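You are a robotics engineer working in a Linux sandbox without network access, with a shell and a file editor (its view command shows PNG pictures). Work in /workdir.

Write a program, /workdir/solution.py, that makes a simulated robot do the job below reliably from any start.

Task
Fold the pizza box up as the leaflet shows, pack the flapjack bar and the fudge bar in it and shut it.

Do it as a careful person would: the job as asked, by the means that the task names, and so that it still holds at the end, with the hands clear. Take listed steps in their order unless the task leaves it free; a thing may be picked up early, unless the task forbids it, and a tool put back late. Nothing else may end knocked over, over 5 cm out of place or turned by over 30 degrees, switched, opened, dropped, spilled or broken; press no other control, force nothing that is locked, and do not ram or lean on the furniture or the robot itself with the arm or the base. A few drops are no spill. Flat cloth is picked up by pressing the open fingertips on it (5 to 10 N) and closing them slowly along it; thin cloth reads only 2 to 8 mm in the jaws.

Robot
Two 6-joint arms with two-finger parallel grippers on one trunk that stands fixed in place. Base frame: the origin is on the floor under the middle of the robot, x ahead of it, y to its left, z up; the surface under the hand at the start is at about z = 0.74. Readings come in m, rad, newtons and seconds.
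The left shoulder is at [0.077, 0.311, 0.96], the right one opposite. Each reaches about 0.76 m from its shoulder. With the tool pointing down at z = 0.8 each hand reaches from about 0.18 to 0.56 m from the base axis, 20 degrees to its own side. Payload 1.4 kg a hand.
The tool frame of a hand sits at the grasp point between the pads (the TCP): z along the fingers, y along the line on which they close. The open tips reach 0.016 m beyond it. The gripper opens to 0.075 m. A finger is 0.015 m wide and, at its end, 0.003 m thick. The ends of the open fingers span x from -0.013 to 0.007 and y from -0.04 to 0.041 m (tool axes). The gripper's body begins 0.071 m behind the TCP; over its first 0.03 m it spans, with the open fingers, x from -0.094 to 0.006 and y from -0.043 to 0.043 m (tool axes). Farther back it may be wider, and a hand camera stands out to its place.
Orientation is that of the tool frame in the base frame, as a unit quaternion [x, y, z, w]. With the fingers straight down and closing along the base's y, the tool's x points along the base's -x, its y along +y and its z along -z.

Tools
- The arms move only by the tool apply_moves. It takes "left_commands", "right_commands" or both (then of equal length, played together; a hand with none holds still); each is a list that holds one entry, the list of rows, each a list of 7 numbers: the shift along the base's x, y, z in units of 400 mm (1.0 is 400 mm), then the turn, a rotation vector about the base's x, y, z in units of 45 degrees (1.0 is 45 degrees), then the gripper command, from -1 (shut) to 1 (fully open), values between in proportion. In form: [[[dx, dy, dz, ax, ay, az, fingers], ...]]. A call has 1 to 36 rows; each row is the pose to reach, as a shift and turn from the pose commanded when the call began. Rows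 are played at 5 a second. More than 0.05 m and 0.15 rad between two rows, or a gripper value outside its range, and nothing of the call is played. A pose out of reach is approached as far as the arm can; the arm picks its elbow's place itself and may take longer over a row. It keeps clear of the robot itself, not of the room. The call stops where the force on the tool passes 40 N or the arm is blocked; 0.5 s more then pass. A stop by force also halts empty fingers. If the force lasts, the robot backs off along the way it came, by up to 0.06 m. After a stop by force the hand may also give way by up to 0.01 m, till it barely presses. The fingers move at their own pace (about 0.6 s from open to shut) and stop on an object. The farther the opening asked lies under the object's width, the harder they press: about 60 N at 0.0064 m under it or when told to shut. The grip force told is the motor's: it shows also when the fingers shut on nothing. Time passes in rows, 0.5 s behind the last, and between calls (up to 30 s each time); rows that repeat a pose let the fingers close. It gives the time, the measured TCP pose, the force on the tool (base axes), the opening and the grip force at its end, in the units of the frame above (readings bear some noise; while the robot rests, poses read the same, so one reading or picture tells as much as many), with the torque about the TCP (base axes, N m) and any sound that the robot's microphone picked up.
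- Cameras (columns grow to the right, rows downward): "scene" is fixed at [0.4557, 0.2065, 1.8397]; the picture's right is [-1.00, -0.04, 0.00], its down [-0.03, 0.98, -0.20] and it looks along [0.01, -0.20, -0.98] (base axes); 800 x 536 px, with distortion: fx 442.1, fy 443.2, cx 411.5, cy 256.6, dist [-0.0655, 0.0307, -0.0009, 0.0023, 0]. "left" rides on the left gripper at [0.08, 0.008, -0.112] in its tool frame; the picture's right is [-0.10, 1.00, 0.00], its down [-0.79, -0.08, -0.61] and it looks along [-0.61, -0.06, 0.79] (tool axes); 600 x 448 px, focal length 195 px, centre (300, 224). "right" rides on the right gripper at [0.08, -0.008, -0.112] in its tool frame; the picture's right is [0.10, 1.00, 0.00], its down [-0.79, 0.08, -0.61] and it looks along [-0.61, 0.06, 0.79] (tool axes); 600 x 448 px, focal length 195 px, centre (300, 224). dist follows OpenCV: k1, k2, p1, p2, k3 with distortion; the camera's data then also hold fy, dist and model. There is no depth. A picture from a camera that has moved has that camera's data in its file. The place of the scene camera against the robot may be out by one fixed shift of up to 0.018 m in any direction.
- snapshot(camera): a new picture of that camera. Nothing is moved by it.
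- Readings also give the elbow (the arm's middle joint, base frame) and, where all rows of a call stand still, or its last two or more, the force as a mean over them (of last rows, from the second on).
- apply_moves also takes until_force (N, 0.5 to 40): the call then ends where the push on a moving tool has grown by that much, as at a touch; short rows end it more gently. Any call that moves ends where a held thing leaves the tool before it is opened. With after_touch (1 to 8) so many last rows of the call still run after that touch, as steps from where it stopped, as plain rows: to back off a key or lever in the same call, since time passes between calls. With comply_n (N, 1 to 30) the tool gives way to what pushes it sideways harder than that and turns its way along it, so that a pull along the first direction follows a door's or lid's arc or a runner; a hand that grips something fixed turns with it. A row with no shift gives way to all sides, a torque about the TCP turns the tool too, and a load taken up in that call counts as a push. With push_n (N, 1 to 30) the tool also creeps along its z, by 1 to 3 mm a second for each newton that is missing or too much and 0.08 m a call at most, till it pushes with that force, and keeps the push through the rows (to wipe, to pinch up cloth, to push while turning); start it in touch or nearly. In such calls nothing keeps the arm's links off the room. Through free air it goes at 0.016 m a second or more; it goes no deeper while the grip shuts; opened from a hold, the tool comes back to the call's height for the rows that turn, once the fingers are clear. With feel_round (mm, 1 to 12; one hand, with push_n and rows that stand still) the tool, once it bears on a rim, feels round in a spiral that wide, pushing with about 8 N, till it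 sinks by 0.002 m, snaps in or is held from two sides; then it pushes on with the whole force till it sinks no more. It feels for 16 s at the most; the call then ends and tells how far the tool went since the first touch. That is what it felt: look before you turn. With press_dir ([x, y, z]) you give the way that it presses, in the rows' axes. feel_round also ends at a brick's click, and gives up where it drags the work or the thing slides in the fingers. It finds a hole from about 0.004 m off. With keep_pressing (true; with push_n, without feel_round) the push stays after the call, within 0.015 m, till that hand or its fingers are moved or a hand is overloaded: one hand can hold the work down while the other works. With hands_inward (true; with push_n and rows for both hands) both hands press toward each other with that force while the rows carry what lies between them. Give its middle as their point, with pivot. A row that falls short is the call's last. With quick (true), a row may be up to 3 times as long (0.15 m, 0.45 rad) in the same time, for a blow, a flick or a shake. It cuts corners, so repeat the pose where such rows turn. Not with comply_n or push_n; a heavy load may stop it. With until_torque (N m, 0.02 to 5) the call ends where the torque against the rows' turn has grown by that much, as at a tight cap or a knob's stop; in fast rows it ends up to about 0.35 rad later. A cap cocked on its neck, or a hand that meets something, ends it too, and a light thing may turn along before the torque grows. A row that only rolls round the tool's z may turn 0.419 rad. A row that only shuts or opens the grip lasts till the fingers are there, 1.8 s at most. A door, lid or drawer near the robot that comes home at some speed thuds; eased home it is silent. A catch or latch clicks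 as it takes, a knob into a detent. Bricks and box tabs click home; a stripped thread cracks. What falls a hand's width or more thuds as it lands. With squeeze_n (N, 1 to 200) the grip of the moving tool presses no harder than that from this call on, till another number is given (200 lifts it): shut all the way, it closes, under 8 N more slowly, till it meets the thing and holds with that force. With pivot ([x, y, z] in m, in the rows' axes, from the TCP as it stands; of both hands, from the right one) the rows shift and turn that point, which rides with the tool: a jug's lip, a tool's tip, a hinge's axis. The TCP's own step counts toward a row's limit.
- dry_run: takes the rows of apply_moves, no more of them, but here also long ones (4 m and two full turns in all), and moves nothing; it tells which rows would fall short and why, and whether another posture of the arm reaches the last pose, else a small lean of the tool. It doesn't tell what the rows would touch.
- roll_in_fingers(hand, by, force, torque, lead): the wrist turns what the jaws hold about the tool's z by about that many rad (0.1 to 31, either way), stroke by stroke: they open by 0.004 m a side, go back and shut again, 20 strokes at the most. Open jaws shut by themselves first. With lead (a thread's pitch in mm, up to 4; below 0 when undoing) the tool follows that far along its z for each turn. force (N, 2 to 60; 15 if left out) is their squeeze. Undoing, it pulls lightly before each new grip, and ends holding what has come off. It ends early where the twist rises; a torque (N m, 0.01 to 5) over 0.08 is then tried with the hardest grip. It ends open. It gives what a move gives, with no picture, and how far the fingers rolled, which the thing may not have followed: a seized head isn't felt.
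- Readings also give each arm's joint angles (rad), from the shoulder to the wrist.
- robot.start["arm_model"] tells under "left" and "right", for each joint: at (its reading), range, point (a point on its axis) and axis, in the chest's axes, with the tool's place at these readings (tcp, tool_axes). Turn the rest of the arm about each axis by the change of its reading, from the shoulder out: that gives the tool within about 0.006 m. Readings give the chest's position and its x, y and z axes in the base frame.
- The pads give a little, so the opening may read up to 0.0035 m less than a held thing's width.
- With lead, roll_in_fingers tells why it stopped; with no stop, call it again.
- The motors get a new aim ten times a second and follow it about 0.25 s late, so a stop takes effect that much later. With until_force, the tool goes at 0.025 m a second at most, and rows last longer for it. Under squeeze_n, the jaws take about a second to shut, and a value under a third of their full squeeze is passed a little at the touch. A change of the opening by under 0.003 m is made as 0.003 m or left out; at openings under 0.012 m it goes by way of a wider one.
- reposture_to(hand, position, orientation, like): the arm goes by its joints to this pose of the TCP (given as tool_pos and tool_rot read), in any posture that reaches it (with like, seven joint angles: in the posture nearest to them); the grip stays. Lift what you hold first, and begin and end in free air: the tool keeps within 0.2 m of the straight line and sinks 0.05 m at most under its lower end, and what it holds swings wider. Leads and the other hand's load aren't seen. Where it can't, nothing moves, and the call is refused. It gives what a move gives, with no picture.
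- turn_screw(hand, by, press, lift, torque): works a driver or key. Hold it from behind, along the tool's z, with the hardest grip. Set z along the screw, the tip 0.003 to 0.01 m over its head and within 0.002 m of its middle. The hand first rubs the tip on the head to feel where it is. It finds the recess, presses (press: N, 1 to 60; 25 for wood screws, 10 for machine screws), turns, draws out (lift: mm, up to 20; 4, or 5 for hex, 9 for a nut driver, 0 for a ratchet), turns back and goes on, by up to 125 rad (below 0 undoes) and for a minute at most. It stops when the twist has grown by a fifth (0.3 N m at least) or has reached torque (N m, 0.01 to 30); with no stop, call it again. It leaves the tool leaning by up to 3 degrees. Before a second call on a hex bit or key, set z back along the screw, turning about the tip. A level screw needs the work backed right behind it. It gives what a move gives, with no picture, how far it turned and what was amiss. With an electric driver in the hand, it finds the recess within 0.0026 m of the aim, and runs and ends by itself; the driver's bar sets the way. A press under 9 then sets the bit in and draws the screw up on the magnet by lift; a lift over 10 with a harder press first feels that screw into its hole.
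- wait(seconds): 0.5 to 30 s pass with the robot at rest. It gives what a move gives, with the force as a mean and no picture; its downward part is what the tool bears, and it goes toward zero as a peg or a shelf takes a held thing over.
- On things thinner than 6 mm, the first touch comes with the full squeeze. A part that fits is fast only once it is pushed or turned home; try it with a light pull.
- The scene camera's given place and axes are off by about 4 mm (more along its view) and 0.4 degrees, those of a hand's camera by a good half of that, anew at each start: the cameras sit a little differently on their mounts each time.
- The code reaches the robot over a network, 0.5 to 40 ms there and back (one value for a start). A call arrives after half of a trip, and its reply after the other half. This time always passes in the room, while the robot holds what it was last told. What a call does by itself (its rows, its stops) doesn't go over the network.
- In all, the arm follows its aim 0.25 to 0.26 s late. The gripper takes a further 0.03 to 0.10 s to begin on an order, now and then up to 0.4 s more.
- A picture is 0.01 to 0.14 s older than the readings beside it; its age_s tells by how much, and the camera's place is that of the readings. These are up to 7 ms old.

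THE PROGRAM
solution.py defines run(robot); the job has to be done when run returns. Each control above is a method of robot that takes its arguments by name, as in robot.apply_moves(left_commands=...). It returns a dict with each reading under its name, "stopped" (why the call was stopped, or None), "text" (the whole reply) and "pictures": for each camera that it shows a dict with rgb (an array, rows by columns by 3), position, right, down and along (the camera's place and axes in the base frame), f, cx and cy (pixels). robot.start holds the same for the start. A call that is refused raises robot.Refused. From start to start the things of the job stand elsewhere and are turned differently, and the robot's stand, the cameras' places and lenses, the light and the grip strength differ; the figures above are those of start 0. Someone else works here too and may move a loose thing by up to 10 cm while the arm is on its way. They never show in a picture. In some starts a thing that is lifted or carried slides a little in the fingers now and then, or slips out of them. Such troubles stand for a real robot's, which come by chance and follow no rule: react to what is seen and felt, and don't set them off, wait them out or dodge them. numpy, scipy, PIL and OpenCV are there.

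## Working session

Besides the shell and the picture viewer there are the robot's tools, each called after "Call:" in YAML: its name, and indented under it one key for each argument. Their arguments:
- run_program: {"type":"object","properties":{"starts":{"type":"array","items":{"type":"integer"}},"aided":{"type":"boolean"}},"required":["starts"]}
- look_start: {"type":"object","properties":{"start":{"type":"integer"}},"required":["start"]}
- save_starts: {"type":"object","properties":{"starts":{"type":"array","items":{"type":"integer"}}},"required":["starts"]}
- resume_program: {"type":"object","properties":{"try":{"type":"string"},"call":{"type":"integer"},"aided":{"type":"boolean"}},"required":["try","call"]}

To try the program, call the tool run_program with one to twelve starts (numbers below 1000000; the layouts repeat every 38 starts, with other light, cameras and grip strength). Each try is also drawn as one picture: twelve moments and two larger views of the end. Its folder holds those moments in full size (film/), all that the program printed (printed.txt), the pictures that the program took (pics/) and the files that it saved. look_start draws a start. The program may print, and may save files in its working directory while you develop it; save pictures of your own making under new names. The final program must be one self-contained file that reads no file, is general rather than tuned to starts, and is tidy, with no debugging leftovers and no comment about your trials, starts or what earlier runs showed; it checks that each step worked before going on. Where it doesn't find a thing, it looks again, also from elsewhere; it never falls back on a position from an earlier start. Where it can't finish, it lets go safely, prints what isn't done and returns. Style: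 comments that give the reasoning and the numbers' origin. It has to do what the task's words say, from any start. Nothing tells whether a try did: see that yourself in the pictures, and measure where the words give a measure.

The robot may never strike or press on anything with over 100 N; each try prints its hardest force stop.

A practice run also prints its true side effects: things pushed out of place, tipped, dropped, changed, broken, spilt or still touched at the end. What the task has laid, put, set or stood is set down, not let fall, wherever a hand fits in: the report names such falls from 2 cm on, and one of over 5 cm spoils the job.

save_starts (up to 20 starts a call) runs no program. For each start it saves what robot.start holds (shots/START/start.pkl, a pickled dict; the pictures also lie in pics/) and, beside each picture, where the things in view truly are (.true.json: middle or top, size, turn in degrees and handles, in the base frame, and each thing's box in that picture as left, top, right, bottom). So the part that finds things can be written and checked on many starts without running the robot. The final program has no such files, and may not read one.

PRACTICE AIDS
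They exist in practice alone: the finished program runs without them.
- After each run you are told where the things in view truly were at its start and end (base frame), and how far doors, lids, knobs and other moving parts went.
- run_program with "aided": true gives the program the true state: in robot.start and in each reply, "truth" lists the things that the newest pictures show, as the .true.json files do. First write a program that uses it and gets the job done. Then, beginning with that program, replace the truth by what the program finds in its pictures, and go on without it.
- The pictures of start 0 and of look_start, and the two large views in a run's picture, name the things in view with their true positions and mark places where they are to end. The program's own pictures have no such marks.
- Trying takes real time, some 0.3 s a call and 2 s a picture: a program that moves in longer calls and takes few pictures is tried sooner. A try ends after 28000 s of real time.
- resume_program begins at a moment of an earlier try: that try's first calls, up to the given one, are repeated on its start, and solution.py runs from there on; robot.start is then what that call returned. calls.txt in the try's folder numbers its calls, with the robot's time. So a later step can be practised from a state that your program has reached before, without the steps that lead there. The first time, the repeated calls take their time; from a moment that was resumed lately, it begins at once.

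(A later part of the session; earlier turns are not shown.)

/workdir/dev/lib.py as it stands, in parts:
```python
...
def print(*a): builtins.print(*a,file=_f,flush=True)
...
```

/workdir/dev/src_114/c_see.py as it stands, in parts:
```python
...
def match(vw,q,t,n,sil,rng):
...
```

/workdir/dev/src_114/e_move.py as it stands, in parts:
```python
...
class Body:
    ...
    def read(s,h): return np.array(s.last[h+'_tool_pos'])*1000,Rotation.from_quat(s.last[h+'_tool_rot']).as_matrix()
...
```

```bash
cd /workdir; d=$(ls -d runs/115*); echo $d; cut -c1-150 $d/out.txt | head -130
```

```text
runs/115_start129
  v1l none 0.83/136 front=90 top=87 inner=92 back=19 flap=50 side+=89 side-=89 fear+=90 fear-=90 bear+=95 bear-=94 wing+=90 B456,-22,84 ERR flap:60~2
  v2l none 0.74/125  ERR flap:60~2
  v3r none 0.69/200 lid=-2 wing-=76 ERR wing-:87~2
  v4r none 0.80/132  ERR wing-:87~2
room 627,-406,-50 -45,226
@1 1294.6
#shut the lid 13:r,-1,0,-16,-40 hold 89,0,52,9,-22,30 t1295 cpu7
  v5l  0.70/186  ERR flap:60~2
    hold l 91,2,56 e 2,-1,1 F 0,-4,16 w2/0 | 
  v6r  0.74/99  ERR flap:60~2 wing-:86~2
    under r -302,2,12 e 1,2,-2 F -2,-3,-2 w0/42 | 
    40 r -249,-2,112 e 2,-2,3 F -3,-3,0 w0/42 | back=39 lid=1 flap=52
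    70 r -160,2,171 e -1,2,-2 F -1,2,-2 w0/41 | back=65 lid=5
    110 r -69,0,133 e -4,0,-3 F -3,2,2 w0/41 | back=91 lid=15
    130.0 r -43,1,115 e -1,0,-1 F -2,0,3 w0/41 | lid=38
    154 r -13,-11,111 e 7,-11,21 F -5,4,5 w0/41 | lid=40 B470,5,85
tuck 13:1,0,-11
  v7l  0.62/124  ERR back:86~2 lid:50~2 wing-:86~3
    on l 85,1,151 e 0,1,1 F 1,5,-1 w0/45 | 
    0.5 l 63,-1,131 e 0,-1,5 F 2,0,1 w0/45 | flap=59
    1 l 44,2,105 e 8,2,-9 F 5,1,-2 w0/46 | flap=107
    set l 35,4,116 e -1,4,2 F 4,6,-2 w0/46 | flap=122
    in l 60,-12,77 e -13,-2,10 F 1,-3,3 w0/45 | lid=42 flap=105 B482,23,86
    in r -26,-6,100 e 12,-22,40 F -8,5,18 w0/42 | 
    deeper8 36 r -25,-6,100 e 13,-22,44 F -8,5,21 w0/41 | 
    deeper13 34 r -25,-5,96 e 12,-22,41 F -10,5,25 w0/40 | 
    deeper18 32 r -25,-4,93 e 13,-21,38 F -11,6,29 w0/41 | 
    deeper23 28 r -23,-6,88 e 14,-22,33 F -11,8,32 w0/41 | flap=112 bear+=96 bear-=96 B485,28,87
STUCK the flap does not go in
  v8r  0.00/0 back=14 lid=13 flap=68 bear-=94 B482,36,84 ERR flap:56~13 wing-:85~3
  v9r  0.75/104  ERR wing-:83~2
@2 1375.5
#shut the lid 13:r,-1,0,-13,-40 hold 89,0,52,9,-22,28 t1376 cpu27
  v10l  0.94/205  ERR wing-:83~2
    hold l 90,1,56 e 0,1,2 F 1,0,17 w2/0 | 
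  v11r  0.94/120  ERR wing-:82~2
    under r -291,1,49 e 0,1,-1 F -2,-4,-2 w0/45 | 
    40 r -248,-2,111 e 3,-2,2 F -1,0,-1 w0/46 | back=26 lid=17
    70 r -159,2,171 e 0,2,-2 F -1,-1,-2 w0/45 | back=51 lid=24
    110 r -67,-1,135 e -2,0,-1 F -1,-1,2 w0/45 | back=80 lid=31
    130.0 r -40,-1,118 e 2,0,1 F -3,4,1 w0/45 | back=91 lid=37
    154 r -15,-10,112 e 5,-10,22 F -5,7,7 w0/45 | lid=40 B494,58,84
tuck 13:1,0,-11
  v12l  0.69/148  ERR B1,-10,0 back:85~1 lid:48~2 flap:54~2 wing-:82~3
    on l 78,-2,160 e 0,-3,0 F 0,-5,0 w0/45 | 
    0.5 l 58,2,136 e 1,2,2 F 3,0,2 w0/45 | flap=80
    1 l 30,3,116 e 0,3,-6 F 5,9,-3 w0/45 | flap=127
    set l 30,3,120 e 1,3,-2 F 3,5,-2 w0/45 | 
    in l 62,-9,76 e -13,0,7 F 1,0,2 w0/45 | flap=106 B506,78,86
    in r -22,-6,100 e 13,-19,40 F -7,6,16 w0/45 | 
    deeper8 35 r -22,-6,99 e 13,-19,45 F -10,5,20 w0/45 | 
    deeper13 34 r -21,-6,98 e 13,-19,43 F -10,5,24 w0/45 | 
    deeper18 29 r -19,-7,91 e 15,-21,36 F -10,4,27 w0/46 | flap=109
   !! row 3 (right hand): the arm was blocked (hand on something outside)|ose is now the measured one 
    deeper23 36 r -30,-9,114 e 0,0,0 F -2,2,3 w0/46 | flap=110 bear-=97 B509,82,86
STUCK the flap does not go in
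  v13r  0.87/124 back=20 lid=13 flap=73 bear-=94 ERR flap:55~10 wing-:81~4
   recheck flap 63 -> 72
  v14r  0.01/2  
  v15r  0.91/140  
@3 1477.4
#open the lid 14:r,112,32,2,-2,-11 hold 89,-1,52,6,5,4 t1477 cpu48
  v16l  0.74/137  ERR lid:8~4
    hold l 88,-1,56 e -3,-5,1 F -1,-5,16 w3/0 | 
  v17r  0.79/175  ERR flap:55~7
    laid r -207,33,1 e -4,2,-2 F 2,-1,11 w0/45 | back=-0 lid=0
  v18r  0.92/239 lid=3 
@4 1515.6
mend wing- only 3 leaflet 156
  places 1 best 14
shift 509,79,85 -> 500,55,60 4:s,l,-1,-3,0,0 side+ 1
  v19l  0.67/136  
    grasp l -4,88,36 e -1,1,-1 F 1,1,2 w3/22 | 
    there l 12,89,36 e 0,2,-1 F 0,1,3 w3/22 | B497,62,62
  v20l  0.63/137  
@5 1551.9
#mend wing- 15:r,-1,-234,-1,-9 hold -276,24,0,23,6,-11 t1552 cpu84
  v21l  0.95/153  
    hold l -279,28,3 e -5,2,1 F 0,-1,22 w0/43 | lid=0
  v22r  0.28/8  
    at130 r -237,-66,19 e -3,-2,-8 F 3,-8,0 w34/1 | wing-=128
    held r -236,-58,12 e -8,-12,-13 F 0,-7,3 w34/2 | wing-=155
  v23r  0.91/115 wing-=92 
  v24r  0.58/122 lid=3 
@6 1598.9
#raise the lid 11:r,w,1,138,4,-15 hold 89,0,52,13,-2,2 t1599 cpu99
  v25l  0.90/168  
    hold l 88,0,56 e -2,-2,1 F 0,-1,15 w4/2 | 
  v26r  0.02/0  
    down r -275,81,45 e 6,-1,-8 F 0,1,2 w36/0 | 
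    in r -282,80,25 e 1,-2,-3 F 0,0,1 w30/0 | 
    grasp r -282,82,21 e 3,-1,-10 F -3,1,2 w3/8 | 
    20 r -273,83,83 e -7,1,-9 F 2,0,-4 w3/10 | lid=-4 TILT3
    40 r -235,84,144 e -10,2,-3 F 0,-2,-1 w3/10 | lid=2 TILT3
    60 r -184,85,180 e -18,3,-3 F -1,0,-1 w3/10 | lid=4 flap=50 TILT3
    80 r -132,86,195 e -32,4,-3 F -11,2,-1 w3/10 | lid=-3 flap=31
    back r -212,85,151 e 0,3,-3 F 3,-1,3 w3/10 | lid=25 flap=51
  v27r  0.24/32 lid=4 ERR B3,-9,-1
@7 1649.3
shut the lid only 11 leaflet 256
  places 1 best 13
shift 499,53,60 -> 455,-20,90 4:s,l,-1,0,2,0 side+ 1
  v28l  0.86/184 back=13 
    grasp l 0,89,35 e 0,1,-2 F 1,3,1 w3/12 | 
    there l -127,80,36 e 3,3,-1 F 4,5,1 w3/12 | B452,-8,91
  v29l  0.71/147  
@8 1686.0
#shut the lid 13:r,-1,0,-26,-40 hold 89,1,52,13,-20,42 t1686 cpu129
  v30l  0.89/184  
    hold l 90,2,56 e 1,1,2 F 1,-2,18 w2/0 | 
  v31r  0.00/5  
    under r -307,0,4 e -3,0,-7 F -2,-2,-4 w0/41 | 
    40 r -249,-2,113 e 2,-2,4 F -2,-2,-1 w0/40 | back=33 lid=9 flap=54
    70 r -158,4,170 e 0,3,-2 F -1,-1,-2 w0/40 | back=58 lid=16
    110 r -67,0,135 e -2,0,-1 F -2,2,2 w0/40 | back=88 lid=21
    130.0 r -43,0,115 e -1,0,-2 F -2,3,2 w0/41 | back=91 lid=38
    154 r -20,0,87 e -1,0,-3 F -3,2,2 w0/41 | lid=65
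tuck 13:1,0,-9
  v32l  0.84/152  
    on l 113,1,87 e 0,1,0 F 1,3,1 w0/45 | 
    0.5 l 90,0,71 e 1,-1,0 F 3,6,0 w0/46 | flap=82
    1 l 68,0,64 e 2,0,-3 F 5,6,-1 w0/46 | flap=112
    set l 66,1,66 e 0,1,-1 F 4,2,-3 w0/45 | flap=115
    in l 78,2,63 e 5,5,-4 F 3,1,-1 w0/45 | lid=79 flap=113
    in r -12,-5,69 e -3,-4,-6 F -4,1,9 w0/41 | 
    deeper8 11 r -11,-6,67 e -3,-5,-2 F -5,4,12 w0/40 | flap=111
    home r -9,-6,51 e -2,-5,-8 F -3,3,11 w0/40 | lid=92 flap=89 bear+=92 bear-=91 B456,-4,92
@9 1767.6
#check the lid 0  t1768 cpu137
  v33r none 0.00/0 back=89 lid=93 flap=87 ERR B-3,-11,-1
```

```bash
cd /workdir && python3 - <<'E'
import glob,re,numpy as np
Z=[]
for f in sorted(glob.glob('runs/*/out.txt')):
    r=int(f.split('/')[1].split('_')[0])
    if r<88: continue
    L=open(f).read().split('\n')
    for i,l in enumerate(L):
        m=re.match(r'\s+154 [lr] (\S+) e (\S+) F',l)
        if m:
            ok=any(k.strip().startswith('home') for k in L[i:i+16]); Z.append((int(m.group(2).split(',')[2]),ok,f.split('/')[1]))
print(len(Z)); print('went in:',np.percentile([z for z,ok,_ in Z if ok],[0,5,50,95,99,100])); print('did not:',sorted((z,n) for z,ok,n in Z if not ok))
E
```

```text
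77
went in: [-3.   -1.    2.    5.    6.26  7.  ]
did not: [(21, '115_start129'), (22, '115_start129')]
```

```bash
cd /workdir; ls dev src; cat dev/ed.py; cat dev/mk.sh; cat dev/e.py
```

```text
dev:
bench.py
bound.pkl
brief.sh
c1.pkl
c1.py
c2.py
c3.pkl
c3.py
call.py
chain.py
ck.py
dbg.py
dry.py
e.py
ed.py
edges.pkl
final.py
fit.py
geo.py
last.sh
layouts.pkl
leaf.py
lib.py
m1.log
m2.log
map0.log
map0.pkl
map1.log
map1.pkl
maps.py
mk.sh
model.py
mont.py
notes1.txt
notes2.txt
off.py
p1.py
pairs.pkl
pairs2.pkl
pairs3.pkl
sh.sh
show.sh
solution_072.py
solution_103.py
solution_107.py
solution_114.py
src_069
src_072
src_081
src_093
src_096
src_098
src_100
src_102
src_106
src_111
src_114
src_old
step.sh
sum.sh
t1.py
t10.py
t11.py
t12.py
t13.py
t14.py
t15.py
t16.py
t17.py
t18.py
t19.py
t2.py
t20.py
t21.py
t22.py
t23.py
t24.py
t25.py
t26.py
t27.py
t28.py
t29.py
t3.py
t30.py
t31.py
t31b.py
t32.py
t33.py
t34.py
t35.py
t4.py
t40.py
t41.py
t42.py
t43.py
t44.py
t45.py
t46.py
t47.py
t48.py
t5.py
t50.py
t51.py
t52.py
t53.py
t54.py
t55.py
t56.py
t57.py
t58.py
t6.py
t60.py
t61.py
t62.py
t63.py
t64.py
t65.py
t66.py
t67.py
t68.py
t7.py
t70.py
t71.py
t72.py
t73.py
t74.py
t75.py
t76.py
t77.py
t8.py
t9.py
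tidy.py
tile.py
tmpl.py
top.py
true.py
undef.py

src:
a_base.py
b_box.py
c_see.py
c_tour.py
d_est.py
d_room.py
e_move.py
e_watch.py
f_fold.py
g_place.py
h_lid.py
i_bars.py
j_job.py
def sub(path,old_start,old_end,new):
    s=open(path).read(); i=s.index(old_start); j=s.index(old_end,i) if old_end else len(s)
    open(path,'w').write(s[:i]+new+s[j:])
def rp(path,*pairs):
    s=open(path).read()
    for a,b in pairs:
        assert a in s,a
        s=s.replace(a,b)
    open(path,'w').write(s)
A,B,C,T,D,R,M,W,F,G,H,I,J=('/workdir/src/%s.py'%n for n in'a_base b_box c_see c_tour d_est d_room e_move e_watch f_fold g_place h_lid i_bars j_job'.split())
cd /workdir; cat src/[a-y]_*.py dev/dbg.py dev/e.py > solution.py; python3 -c "import ast;ast.parse(open('solution.py').read())"
def run(robot):
    b=Body(robot); old=load(robot,'/workdir/runs/111_start119/ck_37.pkl'); global survey
    for h in HANDS: b.halt(h); b.resync(h)
    b.room=Room((-45,150),(600,-400,-49),{}); b.est.free=old.est.free.copy()
    for k,v in {**old.est.box().ang,'wing+':90,'wing-':87,'back':22,'lid':0,'flap':60,'bear+':94,'bear-':94}.items(): b.est.expect(k,v,2 if b.est.free[HINGES.index(k)] else 0.7)
    for h in HANDS: b.go(h,b.here(h).but(Z*(60 if h=='left' else 0))); b.go(h,rest_pose(h),free=True)
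    vw=b.look('scene'); T=truth_state(_shot[0]); b.room.leaflet=tuple(find_leaflet(vw)[1:]); b.est.locate(place_of(T),6); b.locked=b.back_folded=True
    views=[vw]+calibrate(b); b.room.edge=find_edge(views)[1:]; log('room',I(b.room.leaflet),I(b.room.edge))
    b.packed={'flapjack':np.array([-36,0,90.]),'fudge':np.array([32,0,90.])}
    b.tries.update({'raise the lid':1,'lay the lid back':1,'crease wing+':1,'crease wing-':1,'pinch wing+':1,'pinch wing-':1,'pinch flap':1})
    survey=lambda b:None; work(b)
```

```bash
cd /workdir; cat src/h_lid.py
```

```text
# ---------------------------------------------------------------- the back wall and the lid
def raised(total,fold=0): return {'back':min(total-fold,90),'lid':max(total-90,fold)}
FLOOR=((-35,40),(-55,55),0)
def tray_patch(b):
    """Where the tray is held down: on its floor, or on its rim once bars lie there."""
    return RIM if b.packed else FLOOR
LAID={'back':(-2,20),'lid':(-3,25)}
def lay_pose(st,h,total,reach,v,*lean,press=0):
    """Shut fingertips on the inside of the lid, `reach` from the back crease."""
    out,up=arc(reach,total); return hold_pose(st,h,-91.6-out,v,0,*lean,up=up,press=press)
def plan_lay(b,st,draws=100):
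    now=lid_angle(st); cards=[Card(st),Card(with_angles(st,raised(0)))]
    def keys(*how): return [(lay_pose(st,how[0],a,*how[1:]),c,touch) for a,c,touch in((now+15,cards[0],()),(now,cards[0],('lid',)),(0,cards[1],('lid',)))]
    def plan(h):
        score,how=search(lambda *x:rate(b,h,keys(h,*x))-0.05*np.hypot(*x[2:4]),(90,190),(-50,50),(-20,40),(-30,30),(-100,100),draws=draws)
        return score,[h]+how,keys(h,*how),tray_patch(b)
    return best_pair(b,st,[plan(h) for h in HANDS],draws)
def lay_lid(b,plan):
    """Lay the lid back on the table, which has to bear it while its wings and its flap are creased."""
    _,(h,*how),hold=plan; take_hold(b,h,hold)
    st=b.est.box(); b.travel(h,lay_pose(st,h,lid_angle(st)+15,*how)); st=observe(b,h); now=lid_angle(st); pt=lay_pose(st,h,0,*how,press=6)
    b.outcomes=(LAID,) if b.packed else ({'back':(-2,10),'lid':(-6,4)},{'back':(8,now+5),'lid':(-8,8)})
    b.go(h,*(lay_pose(st,h,a,*how) for a in np.linspace(now+10,0,8)),pt,pt,step=12,again=1); rep(b,h,'laid'); b.wait(4*b.tries['lay the lid back'])
    b.go(h,*(lay_pose(st,h,a,*how) for a in(0,10,20,now+15)),step=12,again=1); review(b,h)
def plan_mend(b,st,name,draws=100): return plan_scoop(b,with_angles(st,raised(0)),name,162,draws)
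def mend_wing(b,name,plan):
    """Crease a wing once more. A lid that has been swung over no longer lies flat by itself, but does while the other hand pins it down."""
    _,(h,*_),hold=plan; take_hold(b,h,hold); expect_lid(b,(0,0),2)
    try: scoop(b,name,plan,162,0,5)
    finally: b.outcomes=({**LAID,name:(74,102)},)
    let_go(b,OTHER[h])
def wing_pose(st,total,goal,name,h,sign,reach,first,last,w=24,out=0,pull=0):
    """The jaws astride a standing wing. They close along the back crease, so the wing may pivot between the pads as the lid rises."""
    F,t=with_angles(st,{**raised(total),name:90}).frames()[name]; p=t+F@[-144.6-reach-pull,np.sign(PANELS[name][1][1])*(82+26),0]
    y=st.R[:,1]*sign; R=rot(st.R[:,1],first+(last-first)*total/goal)@np.array([cross(y,-Z),y,-Z]).T
    return Pt(p-R[:,2]*out,R,w,(-3,0,4),-F[:,0]*pull/3)
def flap_pose(st,total,goal,name,h,sign,along,pitch,pivot,first,last,w=24,out=0,pull=0):
    """The jaws astride the raised edge of the lid's flap, 20 mm deep. On the way in, the outer fingertip passes under that edge, close to the table."""
    lean=first+(last-first)*total/goal; J=Jaws(st,'back',h,sign,along,pitch+pivot*total/goal)
    if out: return J.pose(1,arc(226,total)+[np.interp(out,[10,25],[34,50]),np.interp(out,[25,50],[3.5,43])],lean,w*1.2)
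    return J.pose(0,arc(226+pull,total)+arc(25,90+lean),lean,w*1.2,arc(pull/2,total))
# The part that is gripped, the hand's pose, how far the lid is raised and how far it is let back, and the ranges of the pose's arguments.
Lift=namedtuple('Lift','parts pose goal rest ranges')
BY_FLAP=Lift(['flap'],flap_pose,93,0,((-40,40),(-45,45),(-35,35),(-45,-20),(-15,20)))
BY_WING=Lift(['wing+','wing-'],wing_pose,80,0.55,((100,138),(-35,15),(-15,45)))
def with_swing(b,st,plan,low,high):
    """The plan, worth no more than the room that the lid itself has between these angles. Lying flat it fits under the chest's beam, but as it rises it would catch there.
    The card bears a brush, so the step is still tried where there is no better place."""
    P=np.concatenate([rim_points(with_angles(st,raised(a))) for a in np.arange(low,high,12)]); chest,leaflet=elbow_room(b,P,place_of(st))[:2]
    return (min(plan[0],max(min(chest,leaflet+17),-13)),*plan[1:])
def plan_raise(b,st,lift,draws=100):
    stages=np.array([0,0.5,1,lift.rest])*lift.goal; cards=[Card(with_angles(st,raised(a))) for a in stages]
    def keys(name,*how):
        def pose(k,**kw): return lift.pose(st,stages[k],lift.goal,name,*how,**kw)
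        return [(pose(0,w=36,out=50),cards[0],()),(pose(0,w=36,out=25),cards[0],(name,'flap')),*((pose(k,w=10),cards[k],(name,'flap')) for k in range(3)),(pose(3,w=30,out=50),cards[3],())]
    def plan(h):
        def score(name,sign,*x): return rate(b,h,keys(name,h,sign,*x))-(0.2*x[2]+0.03*x[1] if lift is BY_WING else np.abs(np.subtract(x,[0,0,0,-45,6]))@[0.03,0.08,0.06,0.15,0.1])
        value,(name,*how)=search(score,lift.parts,[1,-1],*lift.ranges,draws=2*draws)
        return value,[h,name]+how,keys(name,h,*how),tray_patch(b)
    return with_swing(b,st,best_pair(b,st,[plan(h) for h in HANDS],draws),8,lift.goal)
def plan_handle(b,st,draws=100):
    """A pinch that lifts the flap's edge, at a place where the lid can then be raised by it."""
    worth,how=plan_pinch(b,st,'flap',draws)
    return min(worth,plan_raise(b,with_angles(st,{'flap':22}),BY_FLAP,draws)[0]) if worth>-15 else worth,how
def raise_lid(b,plan,lift):
    """Fold the back wall up: lift the lid, pulling a little so that its own crease stays straight, keep it up, and let it back."""
    _,(h,name,*how),hold=plan; take_hold(b,h,hold)
    def pose(a,**k): return lift.pose(st,a,lift.goal,name,h,*how,**k)
    st=b.est.box(); b.travel(h,pose(0,w=36,out=50)); st=observe(b,h)
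    if lift is BY_WING: b.outcomes=({'back':(5,45),'lid':(-5,5)},{'back':(-2,8),name:(40,100)})
    else: b.outcomes=({'back':(-2,8),'lid':(-5,5),name:(12,45)},{'back':(8,45),'lid':(-5,15),name:(12,45)})
    shift=follow(b,h,[pose(0,w=36,out=25)],step=14); rep(b,h,'down'); shift=follow(b,h,[pose(0,w=32,out=10),pose(0,w=30)],shift*0.8,step=8); rep(b,h,'in'); shut=pose(0,w=0).but(shift*0.5)
    b.go(h,shut,shut,shut,shut,step=3,squeeze_n=8); rep(b,h,'grasp'); last=0
    for a in np.linspace(0,lift.goal,5)[1:]:
        if b.width(h)<1.2: break
        shift=follow(b,h,[pose(t,w=0,pull=4) for t in np.linspace(last,a,6)[1:]],shift*0.7,step=14,most=14); last=a; rep(b,h,'%.0f'%a)
    else: b.back_folded|=lift is BY_FLAP and b.width(h)>1.2; b.wait(5 if lift.rest else 1)
    rest=last*lift.rest; b.go(h,*(pose(a,w=0,pull=2) for a in np.linspace(last,rest,10)[1:]),step=16,again=1,carry_on=True); rep(b,h,'back')
    b.go(h,pose(rest,w=26),pose(rest,w=30,out=25),pose(rest,w=30,out=50),step=14,squeeze_n=200,again=1,carry_on=True)
    review(b,h)
def lid_fold(st):
    """The angle of the lid's own crease if an earlier go has creased it, else 0."""
    return st.ang['lid']*(st.ang['lid']>20)
def lid_pose(J,fold,total,lean,gap=0,push=0):
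    """Shut fingers behind the lid: under its front edge at first, then sliding down to its middle.
    Once the lid's crease has been folded it gives before the back wall rises, so the fingers push next to it until the wall is upright."""
    face=max(total,104+lean); inset=np.interp(total,*(([70,100,min(90+fold,146),156],[42,155,155,93]) if fold else ([10,40,70,115],[32,40,42,93])))
    tip=arc(53,raised(total,fold)['back'])+arc(173,total)-arc(inset,face)+arc(1.3+3*np.cos(np.radians(face-90-lean)),face-90)
    return J.pose(0,(tip[0]+gap,max(tip[1],5)),lean,0,arc(push,total+90))
def overhang(st):
    """How far outside the lid the fingers must come down: beyond the flap, and beyond a back wall that leans out."""
    back,total=np.radians([st.ang['back'],min(lid_angle(st),90)])
    return 38+45*max(np.cos(np.radians(lid_angle(st)+st.ang['flap'])),0)+53*max(np.cos(back)-np.cos(total),0)
def lid_angle(st): return st.ang['back']+st.ang['lid']
def lid_height(st): return (arc(53,st.ang['back'])+arc(173,lid_angle(st)))[1]
def plan_swing(b,st,h,draws=100):
    now,fold=min(lid_angle(st),140),lid_fold(st); stages=[a for a in(70,110,130) if a>now-6]; cards=[Card(st)]+[Card(with_angles(st,raised(a,fold))) for a in stages]
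    def keys(sign,along,pitch,lean):
        J=Jaws(st,'back',h,sign,along,pitch); first=lid_pose(J,fold,now-6,lean,gap=overhang(st))
        return [(first.but(Z*65),cards[0],()),(first,cards[0],())]+[(lid_pose(J,fold,a,lean),c,NAMES) for a,c in zip(stages,cards[1:])]
    score,how=search(lambda *x:rate(b,h,keys(*x))-0.1*abs(x[1])-0.03*abs(x[2])-0.3*abs(x[3]+40),[1,-1],(-30,30),(-45,45),(-48,-32),draws=2*draws)
    value=min(score,plan_tuck(b,st,OTHER[h],b.bulk(h,lid_pose(Jaws(st,'back',h,*how[:3]),fold,165,how[3])),draws//2)[0]) if score>-15 else score
    return value,[h]+how,keys(*how),RIM
def plan_shut(b,st,draws=100): return with_swing(b,st,best_pair(b,st,[plan_swing(b,st,h,draws) for h in HANDS],draws),min(lid_angle(st),90),170)
TUCK_RISE=26
def tuck_pose(J,rise,flap,gap=0,push=0):
    """Shut fingers reach 15 mm below the flap's edge, while the lid stands `rise` degrees above level, but stay above the rim. The finger's flank is nearly upright, so its push doesn't draw the lid down."""
    edge=[-183.2,53]+arc(173,rise)+arc(45,rise-flap); up=max(edge[1]-15,np.interp(rise,[11,20],[60,66]))
    return J.pose(0,(edge[0]+4-0.18*max(edge[1]-up,0)+gap,up),-23,0,(-push,0))
def plan_tuck(b,st,h,other,draws=150):
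    stages=((TUCK_RISE,st.ang['flap']),(TUCK_RISE,110),(11,101)); cards=[Card(with_angles(st,{**raised(180-e),'flap':a})) for e,a in stages]
    def score(sign,along,pitch):
        J=Jaws(st,'front',h,sign,along,pitch)
        keys=[(tuck_pose(J,*stages[0],gap=25),cards[0],())]+[(tuck_pose(J,*a),c,('flap','lid','top','inner','front')) for a,c in zip(stages,cards)]
        return rate(b,h,keys,other)-0.15*abs(along)-0.05*abs(pitch)
    return search(score,[1,-1],(-25,25),(-45,45),draws=draws)
AJAR=({'back':(35,75),'lid':(25,70),'flap':(35,75)},{'back':(84,92),'lid':(65,86),'flap':(20,100)},{'back':(5,50),'lid':(-5,20),'flap':(35,75)},{'back':(10,40),'lid':(20,55),'flap':(35,75)})
LID=('back','lid','flap')
SPRUNG=(55,48,55)
LID_STATES=((89,92,88),(88,80,95),(88,70,60),(80,58,55),SPRUNG,(27,40,55),(27,7,55))
def expect_lid(b,angles,sd):
    for n,a in zip(LID,angles): b.est.expect(n,a,sd)
def shut_lid(b,plan):
    """Swing the lid over with one hand, turn its flap down with the other, and press it home."""
    _,(*how,lean),hold=plan; h=how[0]; g=OTHER[h]; take_hold(b,h,hold)
    st=b.est.box(); b.travel(h,lid_pose(Jaws(st,'back',*how),lid_fold(st),min(lid_angle(st),140)-6,lean,gap=overhang(st)).but(Z*65))
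    st=observe(b,h); K=Jaws(st,'back',*how); now=min(lid_angle(st),140)-6; fold=lid_fold(st)
    def pose(a,**k): return lid_pose(K,fold,a,lean,**k)
    b.outcomes=[{**o,**dict.fromkeys(WINGS,(74,102))} for o in AJAR]; b.doubts=AJAR; b.checked=False
    shift=follow(b,h,[pose(now,gap=overhang(st))],step=14); shift=follow(b,h,[pose(now)],shift*0.7,step=10); rep(b,h,'under')
    for a in(40,70,110,130-fold/6,180-TUCK_RISE):
        if a>150: b.holding.pop(g); pt=b.aim[g].but(f=(0,0,0)); b.go(g,pt,pt.but(st.R@[15,0,10]),pt.but(st.R@[60,0,40]),step=20)
        if a>now: shift=follow(b,h,[pose(t,push=1) for t in np.linspace(now,a,int((a-now)/5)+2)[1:]],shift*0.7,step=14 if a<150 else 7,most=10); now=a; rep(b,h,str(a))
    expect_lid(b,(89,91-lid_rise(b,h),55),2)
    b.doubts=(); b.est.loosen(place=4,yaw=1.5,creases=1.5)
    try: tuck_flap(b,g,lambda a,push:pose(a,push=push).but(shift))
    finally:
        b.go(h,*(lid_pose(K,0,a,lean) for a in np.linspace(min(179-lid_rise(b,h),178),100,9)[1:]),step=14); b.go(h,lid_pose(K,0,100,lean,gap=30).but(Z*100))
        expect_lid(b,SPRUNG,8); b.doubts=AJAR
    expect_lid(b,LID_STATES[0],1); b.outcomes=()
def lid_rise(b,h):
    """How far the lid stands above level, by the fingertips that lie on it."""
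    st=b.est.box(); u,_,z=(b.here(h).point(TIP)-st.c)@st.R; return azimuth([u+91.6,z-56])+3
def tuck_flap(b,g,lid):
    """While the other hand keeps the lid ajar, carry the flap's edge in over the front wall; then the lid goes down until the wall has the flap, and is pressed home."""
    h=OTHER[g]; st=b.est.box(); value,how=plan_tuck(b,st,g,b.bulk(h,b.aim[h],lid(170,0))); log('tuck',fmt((value,how)))
    b.travel(g,tuck_pose(Jaws(st,'front',g,*how),TUCK_RISE,st.ang['flap'],gap=30))
    st=observe(b,g,steady=False); J=Jaws(st,'front',g,*how); rise=180-lid_angle(st); now=st.ang['flap']
    pt=tuck_pose(J,rise,now,gap=7); shift=settle(b,g,pt,follow(b,g,[pt],step=12)); rep(b,g,'on')
    def pose(t): return tuck_pose(J,rise,now+(0.7*rise+98-now)*t,gap=-2*t,push=0.5+2*t)
    for t in(0.5,1):
        shift=follow(b,g,[pose(k) for k in np.linspace(t-0.5,t,4)],shift*0.8,step=5,most=10); rep(b,g,str(t))
    shift=settle(b,g,pose(1),shift,most=12); rep(b,g,'set'); steps=np.linspace(rise,11,7)[1:]; entered=False
    if b.err@J.out>-8:
        b.play({g:[tuck_pose(J,e,0.7*e+98,gap=-2,push=3).but(shift) for e in steps],h:[lid(180-e,2+k) for k,e in enumerate(steps)]},again=1); rep(b,g,'in'); rep(b,h,'in')
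        for push in(8,13,18,23):
            b.go(h,*[lid(173,push)]*3,step=3,again=1); rep(b,h,'deeper%d %.0f'%(push,lid_rise(b,h))); entered=lid_rise(b,h)<13+push//16
            if entered: break
    b.go(g,tuck_pose(J,11,101,gap=6).but(Z*(3 if entered else 12)),tuck_pose(J,11,101,gap=65).but(Z*(50 if entered else 12)),step=10,again=1)
    if not entered: b.go(g,b.aim[g].but(J.out*15+Z*40)); raise Stuck('the flap does not go in')
    pt=lid(180,9); b.go(h,pt,pt,pt,step=3,again=1); rep(b,h,'home'); b.wait(min(6*b.tries['shut the lid'],30))
def cover(vw,evidence,corners):
    """The sum of the evidence within the outline that these panels have in the picture."""
    mask=np.zeros(evidence.shape,np.uint8)
    for P in corners: cv2.fillConvexPoly(mask,np.round(np.clip(vw.px(P),-3000,3000)*8).astype(np.int32),1,shift=3)
    return cv2.mean(evidence,mask)[0]*cv2.countNonZero(mask)
def lid_state(st,views):
    """The state of the lid whose outline takes in most card and least table. A shut box shows few clear edges, and its shaded walls count for neither."""
    pixels=np.indices(views[0].card.shape)[::-1].reshape(2,-1).T.astype(float); found=[]
    evidence=[(vw.card-0.45)*(1-vw.grey)*(vw.room.on_table(vw.ground(pixels))>0).reshape(vw.card.shape) for vw in views]
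    for angles in LID_STATES:
        F=frames({**st.ang,**dict(zip(LID,angles))}); corners=[F[n][1]+P@F[n][0][:,:2].T for n,P in zip(NAMES,POLY) if 'ear' not in n]
        def score(*shift):
            s=placed(st,place_of(st)+shift); return sum(cover(vw,e,[s.c+P@s.R.T for P in corners]) for vw,e in zip(views,evidence))
        found.append((*search(score,(-25,25),(-25,25),(-7,7),draws=120),angles))
    log('lid',[(I(f[0]),I(f[1])) for f in found]); _,shift,angles=max(found); return place_of(st)+shift,angles
def check_lid(b):
    """Card creeps back for some seconds, so the lid is left alone for a quarter of a minute. Seen at a slant from the side and from behind, a lid that has risen hides some table. Until that is known, the arms keep out of the lid's whole sweep."""
    st=b.est.box(); views=[]; b.room.keep_out=[block(st.c-10*st.R[:,0],azimuth(st.R[:,0]),[115,88,205])]
    try:
        for h in HANDS: make_way(b,h)
        b.wait(15)
        for u,v in((0,220),(-230,0)):
            eye=st.c+st.R@[u,v,210]; h='left' if eye[1]>100 else 'right'; make_way(b,OTHER[h])
            go_to_view(b,h,st.c+st.R@[20,0,50],near=eye); views.append(b.look(h)); record(b,views[-1],None); log(I((views[-1].p-st.c)@st.R))
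        make_way(b,h)
    finally: b.room.keep_out=[]
    place,angles=lid_state(st,views); b.est.locate(place,5)
    if abs(way(place_of(st),place)[:2]).max()>22: b.outcomes=(dict(zip(LID,((a-4,a+4) for a in LID_STATES[0]))),*AJAR); raise Lost('the box has moved')
    expect_lid(b,angles,1); b.checked=angles==LID_STATES[0]
    if not b.checked: b.outcomes=({n:(a-9,a+9) for n,a in zip(LID,angles)},)
```

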